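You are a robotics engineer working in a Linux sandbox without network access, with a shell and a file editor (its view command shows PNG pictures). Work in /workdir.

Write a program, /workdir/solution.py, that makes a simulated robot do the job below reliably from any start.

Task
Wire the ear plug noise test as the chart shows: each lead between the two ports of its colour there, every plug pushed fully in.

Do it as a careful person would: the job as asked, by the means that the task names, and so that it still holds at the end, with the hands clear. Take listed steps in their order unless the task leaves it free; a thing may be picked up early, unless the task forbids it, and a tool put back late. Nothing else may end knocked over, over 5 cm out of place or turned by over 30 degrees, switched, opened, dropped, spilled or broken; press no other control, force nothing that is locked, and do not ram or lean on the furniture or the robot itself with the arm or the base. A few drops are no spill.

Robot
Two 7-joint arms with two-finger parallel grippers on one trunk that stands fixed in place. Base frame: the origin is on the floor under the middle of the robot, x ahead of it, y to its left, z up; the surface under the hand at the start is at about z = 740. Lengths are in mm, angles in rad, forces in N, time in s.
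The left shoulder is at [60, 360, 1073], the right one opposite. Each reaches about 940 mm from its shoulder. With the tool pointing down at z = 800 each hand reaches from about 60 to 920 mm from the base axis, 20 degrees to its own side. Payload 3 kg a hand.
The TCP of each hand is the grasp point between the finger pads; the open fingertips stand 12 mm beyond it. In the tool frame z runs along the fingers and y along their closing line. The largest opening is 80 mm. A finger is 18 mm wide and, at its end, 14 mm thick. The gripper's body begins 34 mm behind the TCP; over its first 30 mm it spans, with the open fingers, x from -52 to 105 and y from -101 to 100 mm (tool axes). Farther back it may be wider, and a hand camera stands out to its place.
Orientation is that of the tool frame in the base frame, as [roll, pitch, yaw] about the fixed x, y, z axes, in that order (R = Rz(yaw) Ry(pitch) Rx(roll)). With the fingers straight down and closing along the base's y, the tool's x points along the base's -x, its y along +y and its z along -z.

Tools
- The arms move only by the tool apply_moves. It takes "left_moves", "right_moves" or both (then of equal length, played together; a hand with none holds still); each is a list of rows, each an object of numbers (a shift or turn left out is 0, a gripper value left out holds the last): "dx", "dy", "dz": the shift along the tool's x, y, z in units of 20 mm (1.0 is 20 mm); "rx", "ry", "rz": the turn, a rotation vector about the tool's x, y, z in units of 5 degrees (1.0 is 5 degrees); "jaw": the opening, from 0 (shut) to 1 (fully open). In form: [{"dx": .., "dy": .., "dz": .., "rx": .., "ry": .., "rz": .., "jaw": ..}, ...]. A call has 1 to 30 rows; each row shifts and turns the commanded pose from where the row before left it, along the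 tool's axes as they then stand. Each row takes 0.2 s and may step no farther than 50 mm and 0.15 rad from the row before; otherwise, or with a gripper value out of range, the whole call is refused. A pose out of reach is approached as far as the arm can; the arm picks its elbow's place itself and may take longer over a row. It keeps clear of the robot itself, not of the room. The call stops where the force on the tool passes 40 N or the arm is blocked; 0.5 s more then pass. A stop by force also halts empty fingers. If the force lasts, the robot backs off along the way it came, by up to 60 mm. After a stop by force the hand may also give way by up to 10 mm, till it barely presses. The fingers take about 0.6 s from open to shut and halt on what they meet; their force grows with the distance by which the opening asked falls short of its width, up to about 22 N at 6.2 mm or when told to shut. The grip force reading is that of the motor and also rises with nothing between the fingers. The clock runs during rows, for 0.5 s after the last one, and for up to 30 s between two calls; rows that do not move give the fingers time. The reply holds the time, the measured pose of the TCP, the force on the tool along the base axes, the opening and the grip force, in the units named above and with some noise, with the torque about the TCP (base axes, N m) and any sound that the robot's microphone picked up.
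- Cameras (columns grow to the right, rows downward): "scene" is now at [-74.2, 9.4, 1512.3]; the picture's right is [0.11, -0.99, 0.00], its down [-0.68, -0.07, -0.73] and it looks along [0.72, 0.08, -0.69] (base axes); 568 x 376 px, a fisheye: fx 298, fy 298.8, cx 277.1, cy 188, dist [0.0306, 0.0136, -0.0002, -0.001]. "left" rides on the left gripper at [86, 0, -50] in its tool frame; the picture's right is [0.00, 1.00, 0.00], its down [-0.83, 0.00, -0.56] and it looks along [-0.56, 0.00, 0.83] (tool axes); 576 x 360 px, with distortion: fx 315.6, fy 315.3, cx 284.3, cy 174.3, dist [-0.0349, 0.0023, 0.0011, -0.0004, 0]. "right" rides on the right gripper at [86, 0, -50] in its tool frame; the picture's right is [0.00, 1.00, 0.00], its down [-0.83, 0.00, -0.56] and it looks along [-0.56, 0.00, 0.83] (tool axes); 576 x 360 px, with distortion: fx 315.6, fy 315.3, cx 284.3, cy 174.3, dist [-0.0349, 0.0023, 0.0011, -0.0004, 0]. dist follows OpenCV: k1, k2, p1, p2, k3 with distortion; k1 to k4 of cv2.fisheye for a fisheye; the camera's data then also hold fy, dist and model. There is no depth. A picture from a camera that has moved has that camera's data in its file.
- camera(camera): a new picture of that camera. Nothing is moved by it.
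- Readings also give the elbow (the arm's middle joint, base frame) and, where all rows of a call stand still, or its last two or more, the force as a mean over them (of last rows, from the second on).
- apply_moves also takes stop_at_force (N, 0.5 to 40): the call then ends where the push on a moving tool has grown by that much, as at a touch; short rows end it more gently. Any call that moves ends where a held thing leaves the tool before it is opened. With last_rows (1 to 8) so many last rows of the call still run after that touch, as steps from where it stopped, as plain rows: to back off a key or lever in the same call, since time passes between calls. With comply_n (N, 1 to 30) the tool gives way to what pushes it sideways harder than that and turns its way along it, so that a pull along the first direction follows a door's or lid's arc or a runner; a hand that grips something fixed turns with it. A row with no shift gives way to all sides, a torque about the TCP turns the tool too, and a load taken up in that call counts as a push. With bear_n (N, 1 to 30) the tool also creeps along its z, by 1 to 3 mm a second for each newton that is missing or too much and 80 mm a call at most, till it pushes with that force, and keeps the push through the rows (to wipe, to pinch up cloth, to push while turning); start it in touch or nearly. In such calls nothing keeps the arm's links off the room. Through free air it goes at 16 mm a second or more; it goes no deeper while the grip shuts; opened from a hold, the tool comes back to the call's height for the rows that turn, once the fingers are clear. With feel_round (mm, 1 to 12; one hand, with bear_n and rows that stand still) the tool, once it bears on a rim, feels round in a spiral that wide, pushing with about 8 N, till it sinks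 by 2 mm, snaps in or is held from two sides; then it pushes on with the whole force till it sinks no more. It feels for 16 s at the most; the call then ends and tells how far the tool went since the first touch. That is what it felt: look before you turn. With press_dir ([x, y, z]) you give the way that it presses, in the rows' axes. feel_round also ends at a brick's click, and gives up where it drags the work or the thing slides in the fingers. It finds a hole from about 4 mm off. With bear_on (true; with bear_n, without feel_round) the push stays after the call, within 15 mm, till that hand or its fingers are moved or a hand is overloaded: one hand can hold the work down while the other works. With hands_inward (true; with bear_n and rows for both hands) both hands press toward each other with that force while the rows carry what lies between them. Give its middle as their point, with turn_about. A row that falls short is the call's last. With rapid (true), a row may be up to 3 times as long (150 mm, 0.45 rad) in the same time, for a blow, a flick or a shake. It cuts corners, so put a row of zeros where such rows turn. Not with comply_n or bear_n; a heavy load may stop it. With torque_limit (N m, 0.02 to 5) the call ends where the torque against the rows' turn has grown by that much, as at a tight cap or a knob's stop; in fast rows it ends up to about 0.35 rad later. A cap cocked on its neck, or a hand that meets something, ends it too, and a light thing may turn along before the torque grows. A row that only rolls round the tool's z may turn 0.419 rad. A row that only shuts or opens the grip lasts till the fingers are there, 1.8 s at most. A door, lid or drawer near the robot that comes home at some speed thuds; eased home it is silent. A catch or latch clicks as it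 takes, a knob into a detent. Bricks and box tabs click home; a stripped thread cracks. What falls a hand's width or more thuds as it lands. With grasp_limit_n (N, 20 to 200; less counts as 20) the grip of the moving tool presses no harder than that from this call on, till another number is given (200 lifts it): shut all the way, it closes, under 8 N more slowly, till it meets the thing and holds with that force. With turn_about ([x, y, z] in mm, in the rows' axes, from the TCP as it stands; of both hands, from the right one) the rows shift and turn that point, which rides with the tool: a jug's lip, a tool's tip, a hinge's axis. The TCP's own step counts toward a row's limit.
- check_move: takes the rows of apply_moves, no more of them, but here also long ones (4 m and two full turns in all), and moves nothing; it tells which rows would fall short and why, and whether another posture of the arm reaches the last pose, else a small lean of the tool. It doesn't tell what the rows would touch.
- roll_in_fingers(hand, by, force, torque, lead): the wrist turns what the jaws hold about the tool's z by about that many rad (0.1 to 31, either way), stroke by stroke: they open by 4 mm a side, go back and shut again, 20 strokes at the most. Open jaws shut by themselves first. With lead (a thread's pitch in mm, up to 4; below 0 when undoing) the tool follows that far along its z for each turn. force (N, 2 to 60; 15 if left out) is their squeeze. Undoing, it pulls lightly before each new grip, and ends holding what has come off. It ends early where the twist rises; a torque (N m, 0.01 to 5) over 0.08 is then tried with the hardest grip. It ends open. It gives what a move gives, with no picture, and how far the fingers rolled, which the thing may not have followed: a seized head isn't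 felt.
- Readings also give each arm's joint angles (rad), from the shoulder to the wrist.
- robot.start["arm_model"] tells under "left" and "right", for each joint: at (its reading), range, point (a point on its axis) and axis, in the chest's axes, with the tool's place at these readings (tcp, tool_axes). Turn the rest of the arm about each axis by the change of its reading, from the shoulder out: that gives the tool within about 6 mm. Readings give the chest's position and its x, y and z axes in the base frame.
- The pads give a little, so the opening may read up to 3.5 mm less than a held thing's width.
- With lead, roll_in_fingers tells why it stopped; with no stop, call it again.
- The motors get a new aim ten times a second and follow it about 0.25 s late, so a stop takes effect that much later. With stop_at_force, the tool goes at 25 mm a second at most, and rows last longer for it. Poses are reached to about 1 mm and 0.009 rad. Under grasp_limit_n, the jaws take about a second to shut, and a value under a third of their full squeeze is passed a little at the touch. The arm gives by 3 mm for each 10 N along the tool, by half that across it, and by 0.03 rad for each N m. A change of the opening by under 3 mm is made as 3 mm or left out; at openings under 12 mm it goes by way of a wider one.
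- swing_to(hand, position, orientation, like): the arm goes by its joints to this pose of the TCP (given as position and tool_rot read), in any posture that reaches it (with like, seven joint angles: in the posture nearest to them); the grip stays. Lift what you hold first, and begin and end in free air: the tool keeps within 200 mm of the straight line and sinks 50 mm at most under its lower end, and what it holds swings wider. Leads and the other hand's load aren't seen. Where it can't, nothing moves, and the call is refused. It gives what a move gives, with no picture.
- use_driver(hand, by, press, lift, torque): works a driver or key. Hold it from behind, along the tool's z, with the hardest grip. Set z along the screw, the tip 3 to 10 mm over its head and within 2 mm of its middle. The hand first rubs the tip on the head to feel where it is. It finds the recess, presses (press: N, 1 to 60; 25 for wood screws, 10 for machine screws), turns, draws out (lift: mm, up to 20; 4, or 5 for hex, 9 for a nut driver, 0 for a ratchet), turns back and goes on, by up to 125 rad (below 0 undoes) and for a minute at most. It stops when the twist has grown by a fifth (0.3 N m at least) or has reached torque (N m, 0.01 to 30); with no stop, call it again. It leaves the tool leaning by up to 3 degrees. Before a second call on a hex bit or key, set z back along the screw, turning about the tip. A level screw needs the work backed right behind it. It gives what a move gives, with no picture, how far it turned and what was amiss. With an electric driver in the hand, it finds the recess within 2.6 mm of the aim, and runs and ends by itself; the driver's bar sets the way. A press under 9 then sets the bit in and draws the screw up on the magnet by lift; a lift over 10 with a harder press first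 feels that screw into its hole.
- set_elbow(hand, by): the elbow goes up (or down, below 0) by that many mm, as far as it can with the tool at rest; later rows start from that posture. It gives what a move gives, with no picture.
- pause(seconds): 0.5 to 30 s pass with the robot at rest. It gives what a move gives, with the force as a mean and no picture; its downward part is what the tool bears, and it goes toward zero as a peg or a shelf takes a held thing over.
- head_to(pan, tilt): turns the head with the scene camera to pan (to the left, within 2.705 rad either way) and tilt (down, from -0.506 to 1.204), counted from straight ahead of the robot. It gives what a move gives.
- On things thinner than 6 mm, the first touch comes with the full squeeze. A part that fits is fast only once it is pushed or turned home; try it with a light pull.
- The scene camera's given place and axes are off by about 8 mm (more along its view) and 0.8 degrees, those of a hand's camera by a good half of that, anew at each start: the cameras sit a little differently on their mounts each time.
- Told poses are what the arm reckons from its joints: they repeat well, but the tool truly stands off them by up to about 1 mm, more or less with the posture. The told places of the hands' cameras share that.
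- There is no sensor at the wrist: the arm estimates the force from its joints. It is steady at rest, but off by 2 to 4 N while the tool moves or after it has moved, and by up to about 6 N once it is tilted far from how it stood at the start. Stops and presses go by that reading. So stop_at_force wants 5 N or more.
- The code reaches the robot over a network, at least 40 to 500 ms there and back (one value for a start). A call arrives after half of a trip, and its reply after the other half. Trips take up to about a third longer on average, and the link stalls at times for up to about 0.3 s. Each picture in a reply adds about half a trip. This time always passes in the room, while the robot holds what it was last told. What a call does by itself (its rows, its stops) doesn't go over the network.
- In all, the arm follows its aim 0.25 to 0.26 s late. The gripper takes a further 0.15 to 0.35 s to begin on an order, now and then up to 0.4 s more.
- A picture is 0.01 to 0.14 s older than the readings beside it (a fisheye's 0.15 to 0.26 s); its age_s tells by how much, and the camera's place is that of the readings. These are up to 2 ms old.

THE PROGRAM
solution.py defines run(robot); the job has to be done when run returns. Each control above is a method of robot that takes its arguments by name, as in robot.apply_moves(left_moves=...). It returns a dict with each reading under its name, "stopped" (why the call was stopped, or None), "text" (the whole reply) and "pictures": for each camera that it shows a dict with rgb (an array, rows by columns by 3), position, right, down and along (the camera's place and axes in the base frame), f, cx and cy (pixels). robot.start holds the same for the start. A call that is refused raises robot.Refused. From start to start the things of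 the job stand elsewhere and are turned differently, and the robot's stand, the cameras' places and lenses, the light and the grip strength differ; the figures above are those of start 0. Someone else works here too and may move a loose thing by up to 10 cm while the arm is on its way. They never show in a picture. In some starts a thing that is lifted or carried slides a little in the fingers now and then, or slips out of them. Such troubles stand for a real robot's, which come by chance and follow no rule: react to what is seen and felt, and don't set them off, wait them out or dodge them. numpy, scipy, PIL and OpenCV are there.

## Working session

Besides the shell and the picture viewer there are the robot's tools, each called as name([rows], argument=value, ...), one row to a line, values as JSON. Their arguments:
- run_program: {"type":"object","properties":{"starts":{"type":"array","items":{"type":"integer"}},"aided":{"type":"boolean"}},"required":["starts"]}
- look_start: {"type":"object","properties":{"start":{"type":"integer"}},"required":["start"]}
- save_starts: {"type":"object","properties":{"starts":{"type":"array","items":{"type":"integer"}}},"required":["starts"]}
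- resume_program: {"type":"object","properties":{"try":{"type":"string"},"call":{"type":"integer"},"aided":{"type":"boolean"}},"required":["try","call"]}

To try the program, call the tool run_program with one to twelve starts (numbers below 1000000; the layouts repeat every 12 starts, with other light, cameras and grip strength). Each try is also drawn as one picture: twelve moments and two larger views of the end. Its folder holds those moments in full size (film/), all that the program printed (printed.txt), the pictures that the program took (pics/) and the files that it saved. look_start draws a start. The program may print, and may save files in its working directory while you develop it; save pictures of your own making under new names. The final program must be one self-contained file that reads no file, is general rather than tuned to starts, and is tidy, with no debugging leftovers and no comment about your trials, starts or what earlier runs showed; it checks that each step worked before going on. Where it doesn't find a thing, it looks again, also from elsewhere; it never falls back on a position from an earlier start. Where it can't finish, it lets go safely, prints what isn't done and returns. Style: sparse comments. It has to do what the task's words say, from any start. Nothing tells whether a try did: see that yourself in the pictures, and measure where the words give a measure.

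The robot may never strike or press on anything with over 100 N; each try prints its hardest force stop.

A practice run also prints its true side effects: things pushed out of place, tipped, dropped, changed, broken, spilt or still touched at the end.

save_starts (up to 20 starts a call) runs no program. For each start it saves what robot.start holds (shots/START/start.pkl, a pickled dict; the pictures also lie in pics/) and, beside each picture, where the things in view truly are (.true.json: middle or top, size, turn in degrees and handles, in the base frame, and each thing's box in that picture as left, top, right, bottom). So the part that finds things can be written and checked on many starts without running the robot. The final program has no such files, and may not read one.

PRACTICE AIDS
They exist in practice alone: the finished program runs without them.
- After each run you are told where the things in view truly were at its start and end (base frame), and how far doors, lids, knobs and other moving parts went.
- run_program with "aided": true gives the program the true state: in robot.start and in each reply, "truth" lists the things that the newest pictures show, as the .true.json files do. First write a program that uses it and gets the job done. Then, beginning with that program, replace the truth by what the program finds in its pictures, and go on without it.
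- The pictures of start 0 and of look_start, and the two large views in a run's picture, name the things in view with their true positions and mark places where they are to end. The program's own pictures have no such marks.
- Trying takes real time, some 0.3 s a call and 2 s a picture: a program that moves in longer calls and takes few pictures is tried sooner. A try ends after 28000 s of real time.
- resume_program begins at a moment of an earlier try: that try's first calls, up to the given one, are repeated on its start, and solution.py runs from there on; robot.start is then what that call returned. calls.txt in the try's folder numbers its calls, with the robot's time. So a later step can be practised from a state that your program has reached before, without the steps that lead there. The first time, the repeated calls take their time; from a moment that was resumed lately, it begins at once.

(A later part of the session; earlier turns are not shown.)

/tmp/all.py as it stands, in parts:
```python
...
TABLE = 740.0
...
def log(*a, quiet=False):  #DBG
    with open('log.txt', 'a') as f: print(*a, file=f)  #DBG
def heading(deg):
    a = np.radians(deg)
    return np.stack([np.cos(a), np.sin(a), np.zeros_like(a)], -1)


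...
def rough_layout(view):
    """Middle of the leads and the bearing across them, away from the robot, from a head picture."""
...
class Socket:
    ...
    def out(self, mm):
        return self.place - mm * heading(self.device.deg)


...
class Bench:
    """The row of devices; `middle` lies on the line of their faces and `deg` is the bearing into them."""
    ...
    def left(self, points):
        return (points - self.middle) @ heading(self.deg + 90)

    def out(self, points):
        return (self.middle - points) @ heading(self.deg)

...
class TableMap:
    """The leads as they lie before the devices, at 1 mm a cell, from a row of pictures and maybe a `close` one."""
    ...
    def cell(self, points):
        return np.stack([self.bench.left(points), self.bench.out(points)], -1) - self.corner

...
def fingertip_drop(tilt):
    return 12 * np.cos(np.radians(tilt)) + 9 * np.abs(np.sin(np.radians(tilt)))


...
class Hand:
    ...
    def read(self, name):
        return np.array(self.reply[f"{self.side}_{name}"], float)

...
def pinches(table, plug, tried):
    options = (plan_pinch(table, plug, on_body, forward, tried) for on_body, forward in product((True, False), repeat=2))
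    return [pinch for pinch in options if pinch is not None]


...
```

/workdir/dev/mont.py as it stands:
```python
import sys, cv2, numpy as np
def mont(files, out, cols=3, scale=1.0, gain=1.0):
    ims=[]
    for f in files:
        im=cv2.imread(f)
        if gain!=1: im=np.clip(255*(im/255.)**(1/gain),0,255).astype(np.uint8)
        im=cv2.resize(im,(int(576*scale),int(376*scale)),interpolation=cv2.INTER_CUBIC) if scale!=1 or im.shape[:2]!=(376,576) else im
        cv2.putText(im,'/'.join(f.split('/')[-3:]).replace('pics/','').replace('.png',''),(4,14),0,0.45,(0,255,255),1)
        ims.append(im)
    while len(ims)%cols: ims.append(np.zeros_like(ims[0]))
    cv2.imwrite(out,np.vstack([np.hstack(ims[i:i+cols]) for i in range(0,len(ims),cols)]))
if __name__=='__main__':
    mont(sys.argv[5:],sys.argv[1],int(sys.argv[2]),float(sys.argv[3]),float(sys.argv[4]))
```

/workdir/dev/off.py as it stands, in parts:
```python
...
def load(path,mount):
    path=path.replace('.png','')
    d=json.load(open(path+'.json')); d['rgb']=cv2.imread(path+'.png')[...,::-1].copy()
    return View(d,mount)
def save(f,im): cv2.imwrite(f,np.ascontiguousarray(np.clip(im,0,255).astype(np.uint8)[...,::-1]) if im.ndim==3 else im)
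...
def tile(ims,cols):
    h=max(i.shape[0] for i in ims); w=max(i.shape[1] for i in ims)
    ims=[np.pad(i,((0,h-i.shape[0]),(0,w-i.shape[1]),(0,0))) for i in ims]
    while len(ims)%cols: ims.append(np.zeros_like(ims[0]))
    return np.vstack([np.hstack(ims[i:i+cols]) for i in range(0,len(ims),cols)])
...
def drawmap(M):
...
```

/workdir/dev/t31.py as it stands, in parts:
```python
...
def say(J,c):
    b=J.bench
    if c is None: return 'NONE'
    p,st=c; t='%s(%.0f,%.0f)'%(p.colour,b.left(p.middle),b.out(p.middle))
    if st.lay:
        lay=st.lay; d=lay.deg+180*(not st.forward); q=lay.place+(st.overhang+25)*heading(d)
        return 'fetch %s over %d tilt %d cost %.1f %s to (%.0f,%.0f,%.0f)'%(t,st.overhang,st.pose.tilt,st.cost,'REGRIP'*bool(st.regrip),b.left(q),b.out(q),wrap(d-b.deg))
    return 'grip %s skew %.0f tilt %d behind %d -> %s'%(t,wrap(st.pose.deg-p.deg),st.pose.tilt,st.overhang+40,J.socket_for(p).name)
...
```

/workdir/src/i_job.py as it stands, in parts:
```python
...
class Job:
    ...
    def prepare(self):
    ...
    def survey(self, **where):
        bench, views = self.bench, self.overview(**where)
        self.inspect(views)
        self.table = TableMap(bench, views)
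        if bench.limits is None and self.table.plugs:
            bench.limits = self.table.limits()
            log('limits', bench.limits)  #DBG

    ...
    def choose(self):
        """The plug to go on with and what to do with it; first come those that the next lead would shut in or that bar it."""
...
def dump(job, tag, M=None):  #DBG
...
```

View /tmp/m.png

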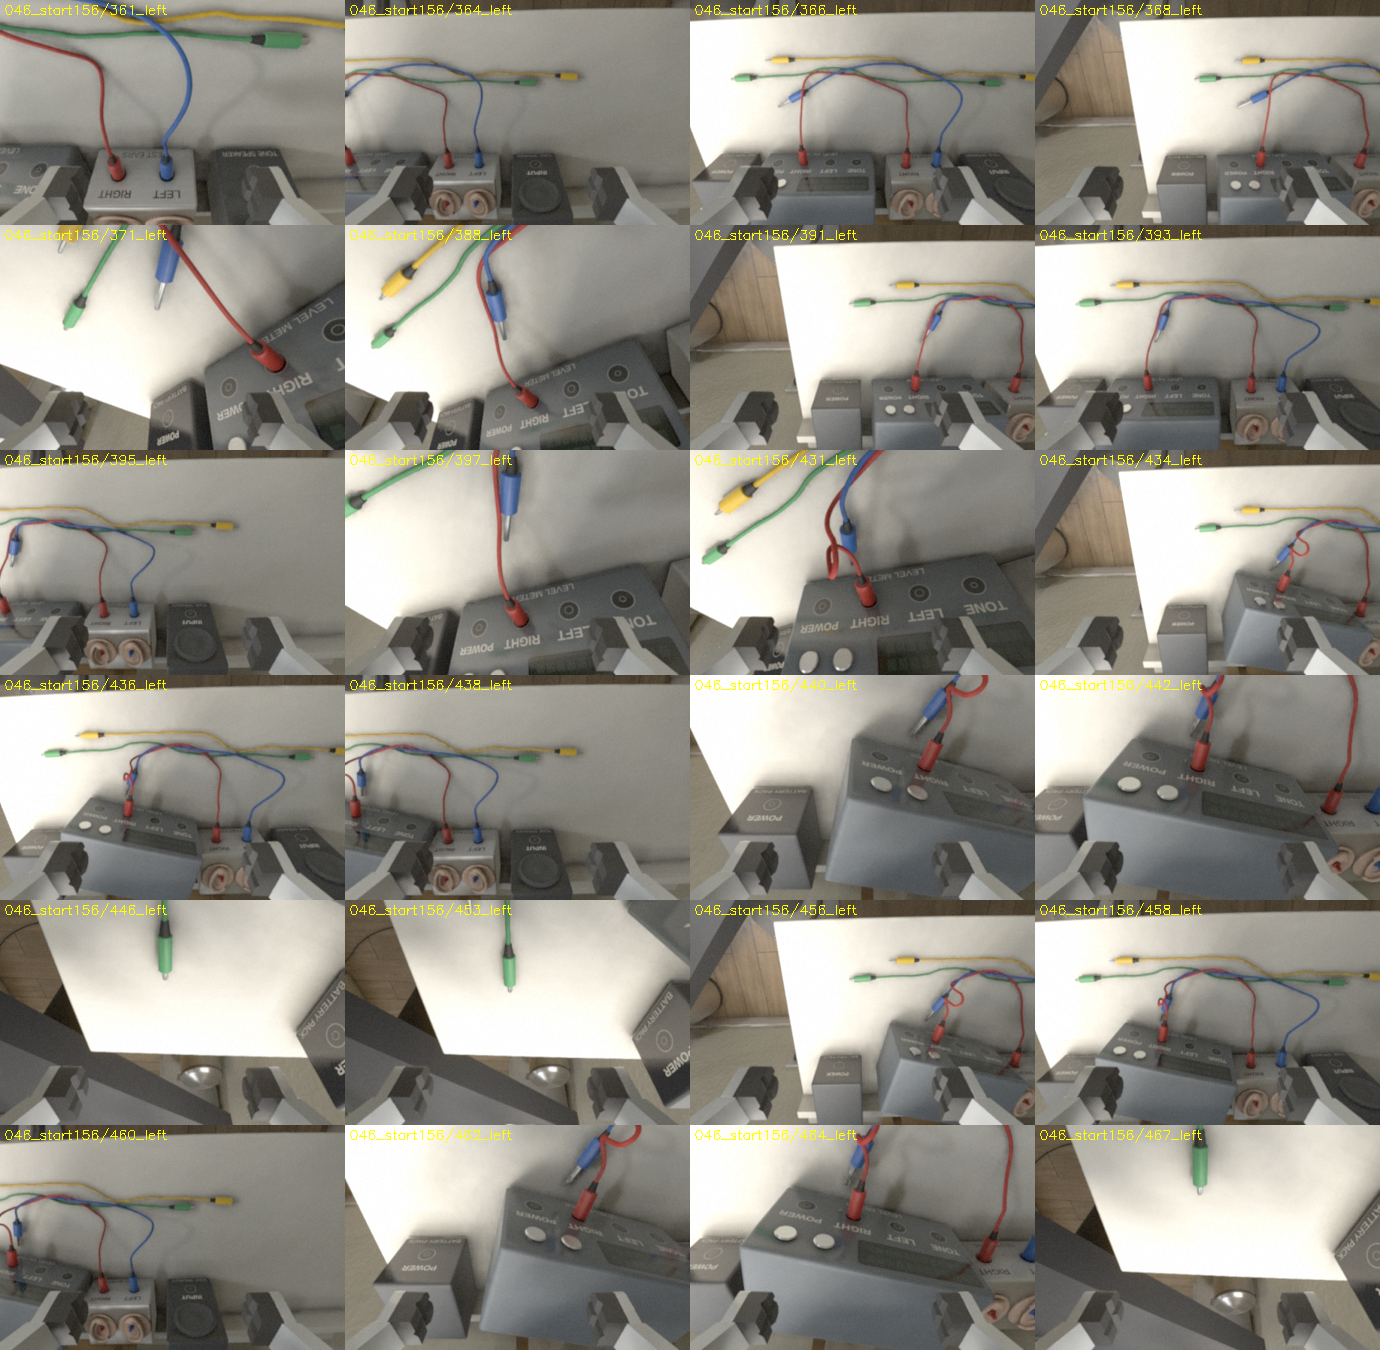

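```bash
cd /workdir && grep -v "#DBG" src/h_plan.py
```

```text
GRIP_TILT = 31.0
GRIP_BACK = 27.0
TAIL = BODY + RELIEF - GRIP_BACK
OVER_CABLE = 2 * CABLE_RADIUS + 0.4

# Cost, distance behind the plug's nose, skew and tilt of the grips from which a plug can go into a socket.
GRIPS = sorted((abs(skew) / 25 + (GRIP_TILT - tilt) / 7 + (GRIP_BACK - behind) / 10, behind, skew, tilt)
               for behind, skew, tilt in product((GRIP_BACK, 21, 16), (0, 15, -15, 29, -29), (GRIP_TILT, 24))
               if behind == 21 or skew == 0)

# A way to take a lead; `overhang` counts from the end of the plug's relief, below 0 on its body.
# With `lay`, the plug is moved to a better place, where the fingers may change to the hold `regrip`.
Hold = namedtuple("Hold", "pose width opening overhang forward cost lay regrip", defaults=[None, None])


def opening_for(width, play, skew=0):
    return min((width + 18 * np.sin(np.radians(abs(skew))) + play) / np.cos(np.radians(skew)), 80)


def stand_off(tilt):
    """How near to a tall face the TCP may come, for the box on the gripper's side."""
    return 52 * np.cos(np.radians(tilt)) - 41 * np.sin(np.radians(tilt)) + 3


def patch(places, degs, ahead, half):
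    """Points that cover a rectangle on the table round each place; `ahead` is its range along the bearing."""
    xs, ys = np.meshgrid(np.linspace(*ahead, int((ahead[1] - ahead[0]) / 5) + 2), np.linspace(-half, half, int(half / 2.5) + 2))
    return (np.asarray(places)[..., None, :] + xs.reshape(-1, 1) * heading(degs)[..., None, :]
            + ys.reshape(-1, 1) * heading(np.add(degs, 90))[..., None, :])


def under_fingers(places, degs, ahead, opening):
    side = heading(np.add(degs, 90)) * (opening / 2 + 7)
    return np.concatenate([patch(places + side, degs, ahead, 7), patch(places - side, degs, ahead, 7)], -2)


def times_tried(spots, tried, radius):
    return sum(np.linalg.norm((spots - place)[..., :2], axis=-1) < radius for place in tried)


def draw_back(table, plug):
    """The shift that takes a plug backward out from under other cables."""
    ahead = np.arange(-12, BODY / 2 + table.bench.pair(plug.colour)[0].kind.pin + 4, 2.0)
    crossed = table.at(table.gap(plug.colour), plug.middle + np.outer(ahead, heading(plug.deg))) < 1.5
    return -heading(plug.deg) * (ahead[-1] - ahead[crossed].min() + 4 if crossed.any() else 0)


def plan_grip(table, plug):
    """The best hold from which a plug can go straight into its socket, or None if something is in the way.

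    In a skewed grip the closing fingers turn the plug into line."""
    bench, kind = table.bench, table.bench.pair(plug.colour)[0].kind
    others, anything, other_plugs = table.gap(plug.colour), table.gap(), table.gap_to_plugs(plug)
    flanks = [patch(plug.middle + s * (kind.radius + 3) * heading(plug.deg + 90), plug.deg, (-12, 12), 0) for s in (-1, 1)]
    if not plug.score or table.enclosed(plug) or max(table.at(others, flank).min() for flank in flanks) < 1.5:
        return None
    back = draw_back(table, plug)
    for cost, behind, skew, tilt in GRIPS:
        deg, opening = plug.deg + skew, opening_for(2 * kind.radius, 7, skew)
        place = at_height(plug.middle - (behind - BODY / 2) * heading(plug.deg), TABLE + fingertip_drop(tilt))
        if (stand_off(tilt) - behind < min(kind.pin - 5, 14) and within_reach(place, deg, tilt)
                and clearance(bench, [place, place + back], deg, tilt, opening).min() > 4
                and (not skew or bench.distance(place + (behind + kind.pin) * heading(deg)) > 4)
                and table.at(others, patch(place, deg, (-6, 8), opening / 2 + 14)).min() > 0.5
                and table.at(anything, under_fingers(place, deg, (-6, 8), opening + 3)).min() > 0
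                and table.at(table.gap_aloft, patch(place, deg, (-8, 14), opening / 2 + 14)).min() > 1
                and table.at(other_plugs, patch(place, deg, (-12, 16), opening / 2 + 16)).min() > 0.5
                and (tilt < GRIP_TILT or table.at(other_plugs, patch(place, deg, (-122, -90), 15)).min() > 2)):
            return Hold(Pose(place, deg, tilt), 2 * kind.radius, opening, behind - BODY - RELIEF, True, cost)
    return None


def plan_pinch(table, plug, on_body, forward, tried):
    """The best way to take a lead by its cable, or by its plug with fingers that may close above other cables.

    A skewed pinch keeps the wide gripper off the devices."""
    others, anything, enclosed = table.gap(plug.colour), table.gap(), table.enclosed(plug)
    if on_body:
        if enclosed or not plug.score:
            return None
        width, overhangs = 2 * table.bench.pair(plug.colour)[0].kind.radius, np.arange(-35.0, -13, 3)
        spots = plug.middle - np.outer(overhangs + RELIEF + BODY / 2, heading(plug.deg))
        toward, postures = np.full(len(spots), plug.deg), product((0, 15, -15, 30, -30), (0, 24))
        crossed = table.at(others, patch(spots, toward, (-11, 11), 1.5)).min(1) < 1
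        aloft = table.at(table.gap_aloft, patch(spots, toward, (-9, 9), width / 2 + 18)).min(1)
        in_way = table.gap_to_plugs(plug)
        extra = np.abs(overhangs + 20) / 25 + 7 * np.clip(1 - aloft / 4, 0, 1) + np.where(crossed, np.inf, 0)
    else:
        index = np.arange(enclosed + 3, min(len(plug.cable) - 2, 62))
        index = index[table.bench.margin(plug.cable[index]) > -8]
        if not len(index):
            return None
        width, overhangs, spots = 2 * CABLE_RADIUS, plug.unseen + 4.0 * index, plug.cable[index]
        chords = plug.cable[index - 2] - plug.cable[index + 2]
        toward = np.degrees(np.arctan2(chords[:, 1], chords[:, 0]))
        postures = product((0, 25, -25, 45, -45, 58, -58, 69, -69), (8, 16, 24))
        in_way = np.minimum(others, table.gap_to_plugs())
        extra = 0.3 + index / 9 + (np.maximum(index - 20, 0) / 12.5) ** 2
    extra = extra + 1.5 * times_tried(spots, tried, 14)
    best = None
    for skew, tilt in postures:
        opening = opening_for(width, 7 if on_body else 10.6, skew)
        places = spots + np.outer(TABLE + fingertip_drop(tilt) - spots[:, 2], UP)
        degs = toward + skew + (0 if forward else 180)
        room = clearance(table.bench, places, degs, tilt, opening)
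        landing = table.at(anything, under_fingers(places, degs, (-8, 8), opening + 3 * on_body)).min(1)
        swept = patch(places, degs, (-9, 9), opening / 2 + 14)
        free = table.at(in_way, swept).min(1)
        blocked = (room < 4) | (free < 1) | ~within_reach(places, degs, tilt)
        if on_body:
            landing = np.where((landing < 0.7) | (table.at(others, swept).min(1) < 1), 0, 4)
            places[landing == 0, 2] += OVER_CABLE
        cost = (extra + (skew / (30 if on_body else 55)) ** 2 + tilt / 100 + np.clip(1 - room / 12, 0, 1)
                + np.clip(1 - landing / 4, 0, 1) + np.clip(1 - free / 5, 0, 1))
        cost[blocked | (landing < 0.7) & (tilt > 0)] = np.inf
        i = cost.argmin()
        if np.isfinite(cost[i]) and (best is None or cost[i] < best.cost):
            best = Hold(Pose(places[i], degs[i], tilt), width, opening, overhangs[i], forward, cost[i])
    return best


def anchor(bench, colour):
    """Where the cable leaves the end that is plugged in, if one is."""
    return next((s.out(BODY + RELIEF + 25) for s in bench.pair(colour) if s.filled), None)


def strain(socket, mate):
    """How much a lead's loose end, `mate`, is pulled or pushed about when the other goes into this socket."""
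    return abs(np.linalg.norm(socket.out(65) - mate.middle) - 350) / 50


def far_end(table, plug):
    """Where the other end of a plug's lead lies, and how much lead there is up to it."""
    fixed, mate, edge = anchor(table.bench, plug.colour), table.mate(plug), table.hangs_at(plug.colour)
    if fixed is not None:
        return fixed, CABLE_LENGTH + TAIL - 25
    if edge is not None and plug.score:
        return edge, min(np.linalg.norm(plug.middle - edge) + 60, CABLE_LENGTH)
    if mate:
        return mate.middle, CABLE_LENGTH + TAIL + 25
    return plug.cable[-1], 4.0 * len(plug.cable) + TAIL


def plan_lay(table, plug, hold, goal, tried):
    """The pose for letting go of a lead so that its plug lies free, if possible on the way to `goal`; and its cost.

    A springy cable bows outward between its ends, so each spot has one bearing at which the plug stays.
    One that lies on the inner side now will push its plug toward the table's edge."""
    bench, kind, tilt = table.bench, table.bench.pair(plug.colour)[0].kind, hold.pose.tilt if hold.overhang < 0 else 8
    (low, high), (root, length), loose = bench.limits, far_end(table, plug), anchor(bench, plug.colour) is None
    spots = lattice(bench.point(0, 0, TABLE + fingertip_drop(GRIP_TILT)), heading(bench.deg + 90), np.arange(low[0], high[0], 6),
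                    -heading(bench.deg), np.arange(56, high[1], 4)).reshape(-1, 3)
    span = np.linalg.norm((spots - root)[:, :2], axis=1)
    along = np.degrees(np.arctan2(spots[:, 1] - root[1], spots[:, 0] - root[0]))
    side, bow = np.sign(wrap(bench.deg - along)), 2 * np.sqrt(np.clip(1 - span / length, 0, 1))
    degs, bend = along + side * np.degrees(bow), side * np.degrees(bow) * max(hold.overhang - 20, 0) / length
    bulge = bench.out((spots + root) / 2 + (0.28 * length * bow)[:, None] * heading(along - 90 * side))
    ends, tips = spots - (TAIL + hold.overhang) * heading(degs - bend), spots + (GRIP_BACK + kind.pin) * heading(degs)
    turns = degs - 2 * bend + (0 if hold.forward else 180)
    inside = heading(along + 90 * side) @ (plug.cable[min(20, len(plug.cable) - 1):70].mean(0) - root)
    drift = 8 + 0.3 * max(hold.overhang - 25, 0) + np.clip(inside - 30, 0, None) * (0.2 + np.degrees(bow) / 80)
    drift = np.outer(drift, -heading(bench.deg))
    margin = np.minimum(bench.margin(ends + drift), bench.margin(tips + drift))
    keep = within_reach(spots, degs, GRIP_TILT) & within_reach(ends, turns, 0) & (bench.distance(tips) > 16)
    keep &= (margin > 0) & (span > 120) & (span < length + (100 if loose else -25))
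    if not keep.any():
        return None, np.inf
    others, plugs = table.gap(plug.colour), table.gap_to_plugs(plug)

    def crowding(image, ahead, half, wanted):
        return np.clip(1 - table.at(image, patch(spots[keep], degs[keep], ahead, half)).min(1) / wanted, 0, 1)

    way, eased = np.linalg.norm(spots - plug.middle, axis=1), min(330 if loose else 250, np.linalg.norm(plug.middle - root))
    if loose and plug.score and table.hangs_at(plug.colour) is not None:
        eased = length
    cost = (way / 300 + (way / 350) ** 2 + np.linalg.norm(spots - goal, axis=1) / 400 + 4 * np.clip(1 - margin / 45, 0, 1) ** 1.5
            + np.clip(bulge - high[1] - 25, 0, None) / 40 + np.clip(span - length, 0, None) / 50
            + np.clip(eased - span, 0, None) / 45 + 2 * times_tried(spots, tried, 25))
    cost[~keep] = np.inf
    cost[keep] += (4 * crowding(others, (-6, 9), kind.radius + 18, 12) + 2 * crowding(others, (9, GRIP_BACK), 5, 8)
                   + 0.3 * crowding(others, (GRIP_BACK, GRIP_BACK + kind.pin), 0, 8)
                   + 3 * crowding(plugs, (-TAIL - min(hold.overhang, 60) - 50, GRIP_BACK + kind.pin), 0, 30)
                   + 2.5 * crowding(plugs, (-122, -90), 0, 42)
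                   + 4 * crowding(table.gap_aloft, (-60, GRIP_BACK + kind.pin), 0, 20)
                   + 2 * crowding(table.gap_busy, (-120, GRIP_BACK), 0, 30)
                   + 5 * crowding(table.gap_to_loops(plug.colour), (-150, GRIP_BACK), 0, 45))
    best = np.argsort(cost)[:2000]
    room = np.minimum(*(clearance(bench, spots[best], degs[best] + off, GRIP_TILT, 22) for off in (-10, 10)))
    cost = cost[best] + 3 * np.clip(1 - room / 15, 0, 2)
    cost[clearance(bench, ends[best], turns[best], tilt, 25) < 10] = np.inf
    i = best[cost.argmin()]
    return Pose(at_height(ends[i], TABLE + fingertip_drop(tilt) + 6), turns[i], tilt), cost.min()


def pinches(table, plug, tried):
    options = (plan_pinch(table, plug, on_body, forward, tried) for on_body, forward in product((True, False), repeat=2))
    return [pinch for pinch in options if pinch is not None]


def plan_regrip(table, plug, pinch):
    """The grip for its socket that a plug allows once it is laid from a pinch on its body, or None."""
    middle = pinch.lay.place + (pinch.overhang + RELIEF + BODY / 2) * heading(pinch.lay.deg)
    laid = plug._replace(middle=middle, deg=pinch.lay.deg, cable=middle[None])
    grip = plan_grip(table.without(plug.colour), laid) if pinch.overhang < 0 and pinch.forward else None
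    return grip if grip is not None and grip.pose.deg == laid.deg else None


def plan_fetch(table, later, plug, goal, tried):
    """The best pinch of a plug's lead, with the place to lay it so that it is free in the map `later`; or None."""
    options = []
    for pinch in pinches(table, plug, tried):
        if all(pinch.cost < o.cost - 0.5 for o in options):
            lay, cost = plan_lay(later, plug, pinch, goal, tried)
            if np.isfinite(cost):
                pinch = pinch._replace(lay=lay, cost=pinch.cost + cost)
                regrip = plan_regrip(table, plug, pinch) if later is table else None
                options.append(pinch._replace(regrip=regrip, cost=pinch.cost - 1.5 * bool(regrip)))
    return min(options, key=lambda o: o.cost, default=None)


def shut_in(table, later, plug):
    """Whether a plug is hard to get at in the map `later`, and much easier now."""
    out = table.bench.out(plug.middle)
    if out < 175 and later.at(later.gap_to_loops(plug.colour), plug.middle) < 30:
        return True
    if out > 150 or plan_grip(later, plug) is not None:
        return False
    now, then = (min((pinch.cost for pinch in pinches(t, plug, [])), default=np.inf) for t in (table, later))
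    return then > max(now + 2, 6)
```

```bash
cd /workdir && grep -n "def inspect" -A22 src/i_job.py | grep DBG | cut -c1-260; cat dev/off.py; grep -h -i "inspect\|seated " runs/045_start146/printed.txt | head -5
```

```text
246-            log('  inspect', socket.name, off, '%.2f' % score)  #DBG
254-                        log('  inspect closer', socket.name, off, '%.2f' % score, empty)  #DBG
import sys,glob,json,re,importlib.util,pickle
import numpy as np, cv2
np.set_printoptions(precision=2,suppress=True,linewidth=200)
src=''.join(open(f).read() for f in sorted(glob.glob('/workdir/src/*.py')))
open('/tmp/all.py','w').write(src)
exec(compile(src,'/tmp/all.py','exec'))
def load(path,mount):
    path=path.replace('.png','')
    d=json.load(open(path+'.json')); d['rgb']=cv2.imread(path+'.png')[...,::-1].copy()
    return View(d,mount)
def save(f,im): cv2.imwrite(f,np.ascontiguousarray(np.clip(im,0,255).astype(np.uint8)[...,::-1]) if im.ndim==3 else im)
def truth(s):
    T={}
    for c in ['scene','left','right']:
        for t in json.load(open('/workdir/shots/%d/pics/000_%s.true.json'%(s%12,c)))['things']:
            if 'size' in t: T[(t['name'],tuple(t['centre']))]=t
    return list(T.values())
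def tile(ims,cols):
    h=max(i.shape[0] for i in ims); w=max(i.shape[1] for i in ims)
    ims=[np.pad(i,((0,h-i.shape[0]),(0,w-i.shape[1]),(0,0))) for i in ims]
    while len(ims)%cols: ims.append(np.zeros_like(ims[0]))
    return np.vstack([np.hstack(ims[i:i+cols]) for i in range(0,len(ims),cols)])
COL=dict(red=(255,0,0),yellow=(255,255,0),green=(0,255,0),blue=(0,120,255))
def drawmap(M):
    im=np.zeros(M.points.shape,np.float32)
    for i,v in enumerate(M.sources): im[M.source==i]=v.sample(v.rgb,M.points[M.source==i])*.7*M.seen[M.source==i][:,None]
    for k in PIGMENTS: im[M.gaps[k]==0]=np.array(COL[k])*.75
    im[M.gap_aloft==0]=im[M.gap_aloft==0]*.6+100
    im=np.ascontiguousarray(im.astype(np.uint8))
    I=lambda p: tuple(int(round(x)) for x in M.cell(p))
    for p in M.plugs:
        cv2.arrowedLine(im,I(p.middle),I(p.middle+50*heading(p.deg)),(255,255,255),1)
        for q in p.cable[::2]: cv2.circle(im,I(q),1,(255,255,255),-1)
    return im
def bench008(s):
    P=np.load('dev/ports%d.npy'%s); m=np.array([t for t in truth(s) if t['name']=='level meter'][0]['centre'])
    if len(P)==7: P=np.vstack([at_height(m+340*heading(45)+52*heading(135),780.5),P])
    b=Bench(at_height(P.mean(0),740),-45.); i=0
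    for d in b.devices:
        p=P[i:i+len(d.sockets)]; i+=len(p); d.face=p.mean(0); d.deg=bearing(p[0]-p[-1])-90 if len(p)>1 else -45
    b.align()
    for so,c in zip(b.sockets,'yellow blue red yellow blue red green green'.split()): so.colour=c
    return b
def runpics(run):
    r=glob.glob('/workdir/runs/%s*'%run)[0]; L=open(r+'/log.txt').read()
    mount=np.array(eval(re.findall(r'mount (\[.*\])',L)[0]))
    fs=[f for f in sorted(glob.glob(r+'/pics/*.png'),key=lambda f:int(f.split('/')[-1].split('_')[0])) if not f.split('/')[-1].startswith('000')]
    return r,L,mount,fs
def state(run,n,filled=None):
    """bench and views of map number n"""
    r,L,mount,fs=runpics(run)
    st=pickle.load(open(glob.glob(r+'/map%02d*.pkl'%n)[0],'rb'))
    b=Bench(st['middle'],st['deg'])
    b.limits=st['limits']
    for d,(f,deg) in zip(b.devices,st['devices']): d.face,d.deg=f,deg
    for s,(c,f,h) in zip(b.sockets,st['sockets']): s.colour,s.filled,s.home=c,f,h
    return b,[load(fs[i-1],mount) for i in st['views']],st
```

```bash
cd /workdir && python3 - <<'E'
import glob,re
for r in sorted(glob.glob('runs/04[145]_start*')):
    L=open(r+'/log.txt').read().split('\n')
    ev=[];cur=None;n=0
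    for l in L:
        m=re.search(r'inspect (closer )?(.*?) \[(.*?)\] (-?[\d.]+)( True| False)?',l)
        if m:
            if not m.group(1): cur=[m.group(2),float(m.group(4)),None,m.group(3)]; ev.append(cur)
            else: cur[1]=float(m.group(4)); cur[2]=m.group(5); cur[3]=m.group(3)
    low=[e for e in ev if e[1]<0.42]
    print(r[5:],len(ev),'caught',sum('SETBACK' in l and 'caught' in l for l in L),'|',' ; '.join('%s %.2f%s'%(e[0][-11:],e[1],'E' if e[2]==' True' else '') for e in low)[:200])
E
grep -n "def fit_seated" -A25 src/*.py | cut -c1-170; grep -n "def face_bearing" -A22 src/*.py | cut -c1-170; sed -n 1,110p src/d_bench.py
```

```text
041_start120 42 caught 0 | 
041_start121 54 caught 0 | 
041_start122 48 caught 0 | 
041_start123 70 caught 0 | 
041_start124 41 caught 0 | 
041_start125 36 caught 0 | 
041_start126 50 caught 0 | 
041_start127 38 caught 0 | 
041_start128 8 caught 0 | 
041_start129 45 caught 0 | 
041_start130 41 caught 0 | 
041_start131 38 caught 0 | 
044_start132 37 caught 0 | meter RIGHT 0.17E
044_start133 50 caught 0 | 
044_start134 42 caught 0 | 
044_start135 36 caught 0 | 
044_start136 36 caught 0 | 
044_start137 54 caught 0 | 
044_start138 57 caught 0 | meter POWER 0.02E
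044_start139 116 caught 0 | eaker INPUT 0.02 ; eaker INPUT 0.02
044_start140 36 caught 0 | 
044_start141 36 caught 0 | 
044_start142 36 caught 0 | 
044_start143 38 caught 0 | 
045_start144 36 caught 0 | 
045_start145 55 caught 0 | 
045_start146 42 caught 0 | 
045_start147 36 caught 0 | 
045_start148 46 caught 1 | 
045_start149 42 caught 0 | 
045_start150 130 caught 0 | 
045_start151 40 caught 0 | 
045_start152 36 caught 0 | 
045_start153 37 caught 0 | 
045_start154 36 caught 0 | 
045_start155 38 caught 0 | 
src/e_map.py:46:def fit_seated(view, socket):
src/e_map.py-47-    """How a plug in a socket is off its known seat (mm outward, mm leftward, degrees), and the score of that fit."""
src/e_map.py-48-    deg, off = socket.device.deg, np.zeros(3)
src/e_map.py-49-    for ranges in ((np.arange(-14, 34, 2), np.arange(-24, 25, 2), (-14, -7, 0, 7, 14)), [np.arange(-2, 2.1, 0.5)] * 2 + [range(-6, 7, 2)]):
src/e_map.py-50-        offs = off + np.array(list(product(*ranges)))
src/e_map.py-51-        middles = socket.out(BODY / 2) + offs[:, :2] @ np.array([-heading(deg), heading(deg + 90)])
src/e_map.py-52-        scores = outline_score(view, socket.colour, middles, deg + offs[:, 2], socket.kind.radius)
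src/e_map.py-53-        off = offs[scores.argmax()]
src/e_map.py-54-    return off, scores.max()
src/e_map.py-55-
src/e_map.py-56-
src/e_map.py-57-def fit_held(view, colour, centre, deg, radius):
src/e_map.py-58-    """Middle of the rear face of a plug that is seen from behind near `centre`, and the score of that fit."""
src/e_map.py-59-    arc, steps = np.radians(np.arange(-40, 221, 10)), np.array([0.25, 0.6, 1.1])
src/e_map.py-60-    spokes = np.outer(np.cos(arc), heading(deg + 90)) + np.outer(np.sin(arc), UP)
src/e_map.py-61-    rim = spokes[:, None] * (radius + np.concatenate([-steps, steps]))[:, None]
src/e_map.py-62-    grid = np.array(list(product(range(-4, 5), repeat=3))) @ np.array([4 * heading(deg), 0.8 * heading(deg + 90), UP])
src/e_map.py-63-    for scale in (1.0, 0.3, 0.08):
src/e_map.py-64-        centres = centre + scale * grid
src/e_map.py-65-        cover = np.clip(tint(view.sample(view.chroma, centres[:, None, None] + rim), colour) / 0.6, 0, 1)
src/e_map.py-66-        scores = (cover[..., :3] - cover[..., 3:]).mean((1, 2))
src/e_map.py-67-        centre = centres[scores.argmax()]
src/e_map.py-68-    return centre, scores.max()
src/e_map.py-69-
src/e_map.py-70-
src/e_map.py-71-def on_fingers(view):
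src/c_row.py:82:def face_bearing(views, middle, width, guess):
src/c_row.py-83-    """The bearing into a device's face at which its print agrees best between the views."""
src/c_row.py-84-    views = [v for v in views if v.shows(middle, 20)]
src/c_row.py-85-    xs, zs = np.arange(4 - width / 2, width / 2 - 4, 0.6), np.arange(-35, 30, 0.6)
src/c_row.py-86-
src/c_row.py-87-    def agreement(deg):
src/c_row.py-88-        points = lattice(middle, heading(deg + 90), xs, UP, zs)
src/c_row.py-89-        prints = []
src/c_row.py-90-        for view in views:
src/c_row.py-91-            patch = view.sample(view.log, points)
src/c_row.py-92-            patch = cv2.GaussianBlur(patch, (0, 0), 1.0) - cv2.GaussianBlur(patch, (0, 0), 3.5)
src/c_row.py-93-            patch = np.tanh(patch / 0.06) * view.shows(points)
src/c_row.py-94-            prints.append(patch.ravel() / (np.linalg.norm(patch) + 1e-9))
src/c_row.py-95-        return np.sum(np.sum(prints, 0) ** 2)
src/c_row.py-96-
src/c_row.py-97-    for step in (3.0, 0.5):
src/c_row.py-98-        tries = guess + step * np.arange(-7, 8)
src/c_row.py-99-        guess = tries[np.argmax([agreement(deg) for deg in tries])]
src/c_row.py-100-    return guess


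class Socket:
    def __init__(self, device, name, offset, kind):
        self.device, self.offset, self.kind = device, offset, kind
        self.name = f"{device.name} {name}"
        self.colour, self.filled, self.home = None, False, False
        self.plug_off, self.snapped = np.zeros(3), False

    @property
    def place(self):
        return self.device.face + self.offset * heading(self.device.deg + 90)

    def out(self, mm):
        return self.place - mm * heading(self.device.deg)


class Device:
    def __init__(self, name, width, depth, height, sockets):
        self.name, self.width, self.depth, self.height = name, width, depth, height
        self.sockets = [Socket(self, *s) for s in sockets]
        self.face, self.deg = None, None

    @property
    def block(self):
        return Block(self.face, self.deg, self.width, self.depth, TABLE, TABLE + self.height)


class Block(namedtuple("Block", "front deg width depth low high")):
    """An upright box, given by the middle of its front and the bearing into it."""

    def distance(self, points):
        """How far points are from the box, or from the column beneath it; negative inside."""
        q = points - self.front
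        side = np.abs(q @ heading(self.deg + 90)) - self.width / 2
        deep = np.abs(q @ heading(self.deg) - self.depth / 2) - self.depth / 2
        return np.maximum(np.maximum(side, deep), points[..., 2] - self.high)

    def corners(self):
        return np.array([at_height(self.front + s * self.width / 2 * heading(self.deg + 90) + d * heading(self.deg), z)
                         for s in (-1, 1) for d in (0, self.depth) for z in (self.low, self.high)])


class Bench:
    """The row of devices; `middle` lies on the line of their faces and `deg` is the bearing into them."""

    def __init__(self, middle, deg):
        self.middle, self.deg, self.limits = middle, deg, None
        self.devices = [Device(*d) for d in DEVICES]
        self.sockets = [s for d in self.devices for s in d.sockets]

    def point(self, left, out, z):
        return at_height(self.middle + left * heading(self.deg + 90) - out * heading(self.deg), z)

    def left(self, points):
        return (points - self.middle) @ heading(self.deg + 90)

    def out(self, points):
        return (self.middle - points) @ heading(self.deg)

    def margin(self, points):
        """How far points are inside the limits toward the table's near end and its front edge."""
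        low, high = self.limits or ((-np.inf, 0), (0, np.inf))
        return np.minimum(self.left(points) - low[0], high[1] - self.out(points))

    def align(self):
        """Lays the row's line through the sockets; a device with only one is taken to stand square to it."""
        places = np.array([s.place for s in self.sockets])
        self.deg -= np.degrees(np.arctan(np.polyfit(self.left(places), -self.out(places), 1)[0]))
        along = self.left(places)
        self.middle = self.point((along.min() + along.max()) / 2, self.out(places).mean(), TABLE)
        for device in self.devices:
            if len(device.sockets) == 1:
                device.deg = self.deg

    def blocks(self):
        found = [d.block for d in self.devices if d.face is not None]
        chart, reach = Block(self.point(0, -95, TABLE), self.deg, 700, 100, TABLE, TABLE + 400), BODY + RELIEF
        return found + [chart] + [Block(s.out(reach), s.device.deg, 17, reach, s.place[2] - 8.5, s.place[2] + 8.5)
                                  for s in self.sockets if s.filled]

    def distance(self, points):
        return np.min([block.distance(points) for block in self.blocks()], 0)

    def pair(self, colour):
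        return [s for s in self.sockets if s.colour == colour]

    def span(self, colour, other):
        """The least distance between the sockets of two leads."""
        return min(np.linalg.norm(s.place - t.place) for s, t in product(self.pair(colour), self.pair(other)))

    def arch(self, colour):
        """Points of the half ellipse that a lead makes between its sockets."""
        a, b = (s.out(BODY + RELIEF) for s in self.pair(colour))
        angles, depth = np.linspace(0, np.pi, 30)[:, None], 2 * CABLE_LENGTH / np.pi - np.linalg.norm(a - b) / 2
        return (a + b) / 2 + np.cos(angles) * (a - b) / 2 - np.sin(angles) * depth * heading(self.deg)
```

```bash
cd /workdir && cat > dev/t50.py <<'E'
exec(open('/workdir/dev/off.py').read())
import time
R='/workdir/runs/046_start156/pics/'
fs=[f for f in sorted(glob.glob(R+'*.png'),key=lambda f:int(f.split('/')[-1].split('_')[0])) if not f.split('/')[-1].startswith('000')]
class H:
    place=np.array([500.,400,1000])
    def can_reach(self,p): return True
class F(Job):
    def __init__(s):
        s.mount=np.zeros(6); s.hand=H(); s.q=list(fs); s.failures,s.presses,s.tried=Counter(),Counter(),defaultdict(list); s.barred=[]; s.order=[]; s.lost=None
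    def picture(s,camera='left'): return load(s.q.pop(0),s.mount if camera=='left' else np.zeros(6))
    def travel(s,*a,**k): pass
    swing_over=back_up=travel
    def find_leads(s):
        l=rough_layout(s.picture('scene')); s.bench=Bench(l[0]+100*heading(l[1]),l[1])
J=F(); J.prepare(); J.survey(); b=J.bench
print(J.q[0],[(s.name,s.colour,round(b.left(s.place)),round(b.out(s.place))) for s in b.sockets])
pickle.dump(dict(middle=b.middle,deg=b.deg,limits=b.limits,devices=[(d.face,d.deg) for d in b.devices],col=[s.colour for s in b.sockets],mount=J.mount),open('dev/b156.pkl','wb'))
E
cd /workdir && python3 dev/t50.py 2>&1 | tail -3 | cut -c1-600; rm -f log.txt
cat > dev/t51.py <<'E'
import sys; sys.argv=sys.argv[:1]
exec(open('/workdir/dev/t31.py').read().split("if __name__")[0])
R='/workdir/runs/046_start156/pics/'
st=pickle.load(open('/workdir/dev/b156.pkl','rb'))
def bench():
    b=Bench(st['middle'],st['deg']); b.limits=st['limits']
    for d,(f,deg) in zip(b.devices,st['devices']): d.face,d.deg=f,deg
    for s,c in zip(b.sockets,st['col']): s.colour=c
    for i in (1,2,5): b.sockets[i].filled=b.sockets[i].home=b.sockets[i].snapped=True
    return b
V=lambda *n:[load(R+'%d_left.png'%i,st['mount']) for i in n]
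if __name__=='__main__':
  ims=[]
  for vs,cl in (((364,366,368),None),((364,366,368),371),((391,393,395),None),((391,393,395),397)):
    b=bench(); M=TableMap(b,V(*vs),V(cl)[0] if cl else None)
    J=Job.__new__(Job); J.bench,J.table,J.hand=b,M,H()
    J.failures,J.presses,J.tried=Counter(),Counter(),defaultdict(list); J.barred=[]; J.order=['blue']
    c=J.choose(); print(vs,cl,say(J,c),'z %.1f'%(c[1].pose.place[2]-TABLE-fingertip_drop(c[1].pose.tilt)))
    print('   ',[(round(p.cost,1),int(p.overhang),p.forward) for p in pinches(M,c[0],[])])
    im=drawmap(M); I=lambda p: tuple(int(round(x)) for x in M.cell(p))
    s=c[1]; cv2.circle(im,I(s.pose.place),8,(255,0,255),1)
    if s.lay:
        d=s.lay.deg+180*(not s.forward); q=s.lay.place+(s.overhang+25)*heading(d); cv2.arrowedLine(im,I(q-25*heading(d)),I(q+25*heading(d)),(0,255,255),2)
    ims.append(im[:320,230:850])
  save('/tmp/m.png',tile(ims,2))
E
python3 dev/t51.py; rm -f log.txt
```

```text
/workdir/runs/046_start156/pics/145_left.png [('speaker INPUT', 'yellow', 261, 2), ('test ears LEFT', 'blue', 151, -3), ('test ears RIGHT', 'red', 91, -3), ('level meter TONE', 'yellow', -7, 3), ('level meter LEFT', 'blue', -59, 2), ('level meter RIGHT', 'red', -111, 1), ('level meter POWER', 'green', -163, 0), ('battery pack POWER', 'green', -261, -2)]
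(364, 366, 368) None fetch blue(-119,123) over -35 tilt 0 cost 6.6 REGRIP to (-64,118,-33) z 4.8
    [(np.float64(7.0), -35, True), (np.float64(7.0), -35, False), (np.float64(11.3), 192, True), (np.float64(11.3), 192, False)]
(364, 366, 368) 371 fetch blue(-119,123) over -35 tilt 0 cost 6.3 REGRIP to (-64,118,-33) z 4.8
    [(np.float64(6.8), -35, True), (np.float64(6.8), -35, False), (np.float64(11.3), 192, True), (np.float64(11.3), 192, False)]
(391, 393, 395) None fetch blue(-78,120) over -23 tilt 0 cost 3.6 REGRIP to (-56,101,-27) z 4.8
    [(np.float64(4.3), -23, True), (np.float64(5.3), -23, False)]
(391, 393, 395) 397 fetch blue(-79,121) over -20 tilt 0 cost 0.4 REGRIP to (-56,101,-27) z 4.8
    [(np.float64(1.0), -20, True), (np.float64(2.0), -20, False)]
```

View /tmp/m.png

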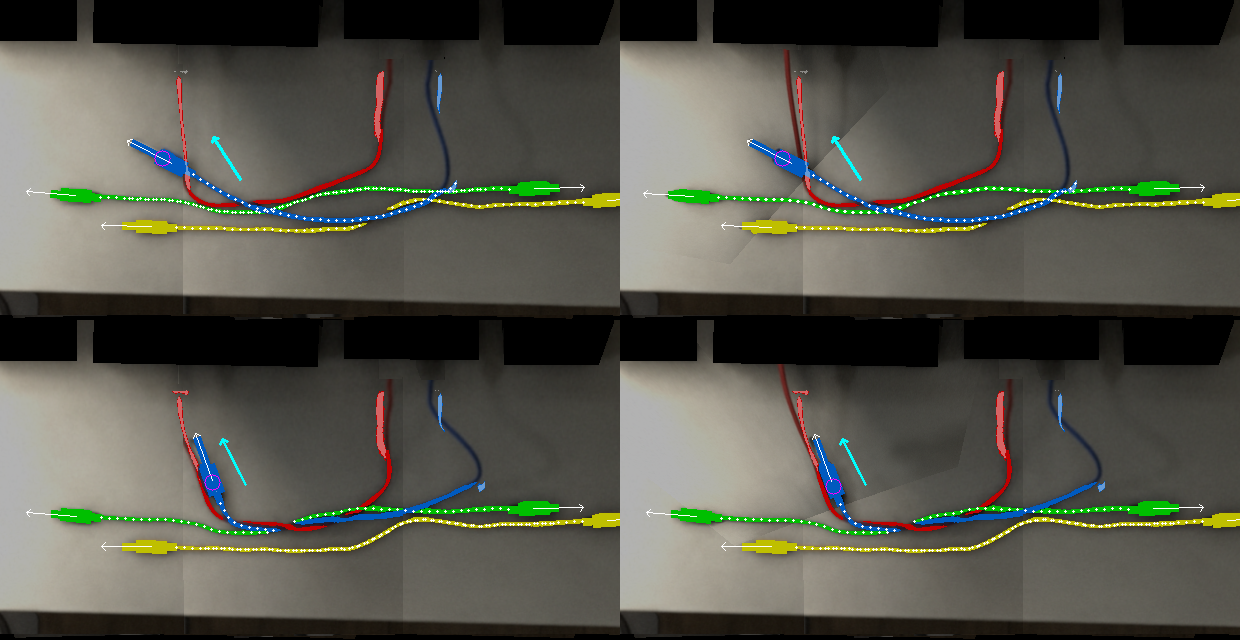

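```bash
cd /workdir && sed -n 328,386p runs/046_start156/calls.txt | awk '{printf "%s:%.1f:%s ", $1,$2-p,substr($4,1,5); p=$2} END{print ""}'; ls runs/046_start156/film; python3 dev/mont.py /tmp/m.png 2 1.0 1.3 runs/046_start156/pics/{371,388,397,431}_left.png
```

```text
328:537.0:camer 329:3.6:apply 330:0.8:apply 331:2.1:apply 332:0.8:apply 333:4.6:apply 334:0.7:apply 335:1.3:apply 336:13.2:apply 337:1.6:apply 338:1.2:apply 339:1.9:apply 340:1.5:apply 341:1.4:apply 342:1.7:apply 343:1.3:apply 344:0.1:camer 345:1.5:apply 346:2.3:swing 347:0.1:camer 348:2.4:swing 349:0.1:camer 350:1.8:swing 351:0.0:camer 352:5.7:apply 353:0.1:camer 354:3.3:apply 355:1.0:apply 356:1.5:apply 357:0.8:apply 358:0.8:apply 359:0.8:apply 360:0.9:apply 361:4.4:apply 362:0.8:apply 363:0.8:apply 364:0.8:apply 365:0.8:apply 366:1.4:apply 367:7.4:apply 368:1.6:apply 369:1.2:apply 370:2.2:apply 371:1.7:apply 372:1.8:apply 373:3.9:apply 374:1.6:apply 375:1.2:apply 376:3.0:apply 377:2.5:apply 378:1.3:apply 379:1.6:apply 380:3.2:apply 381:1.3:apply 382:1.4:apply 383:1.4:apply 384:1.2:apply 385:0.1:camer 386:1.5:apply 
00_0s.png
01_30s.png
02_55s.png
03_93s.png
04_140s.png
05_201s.png
06_272s.png
07_378s.png
08_537s.png
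09_699s.png
10_779s.png
11_892s.png
```

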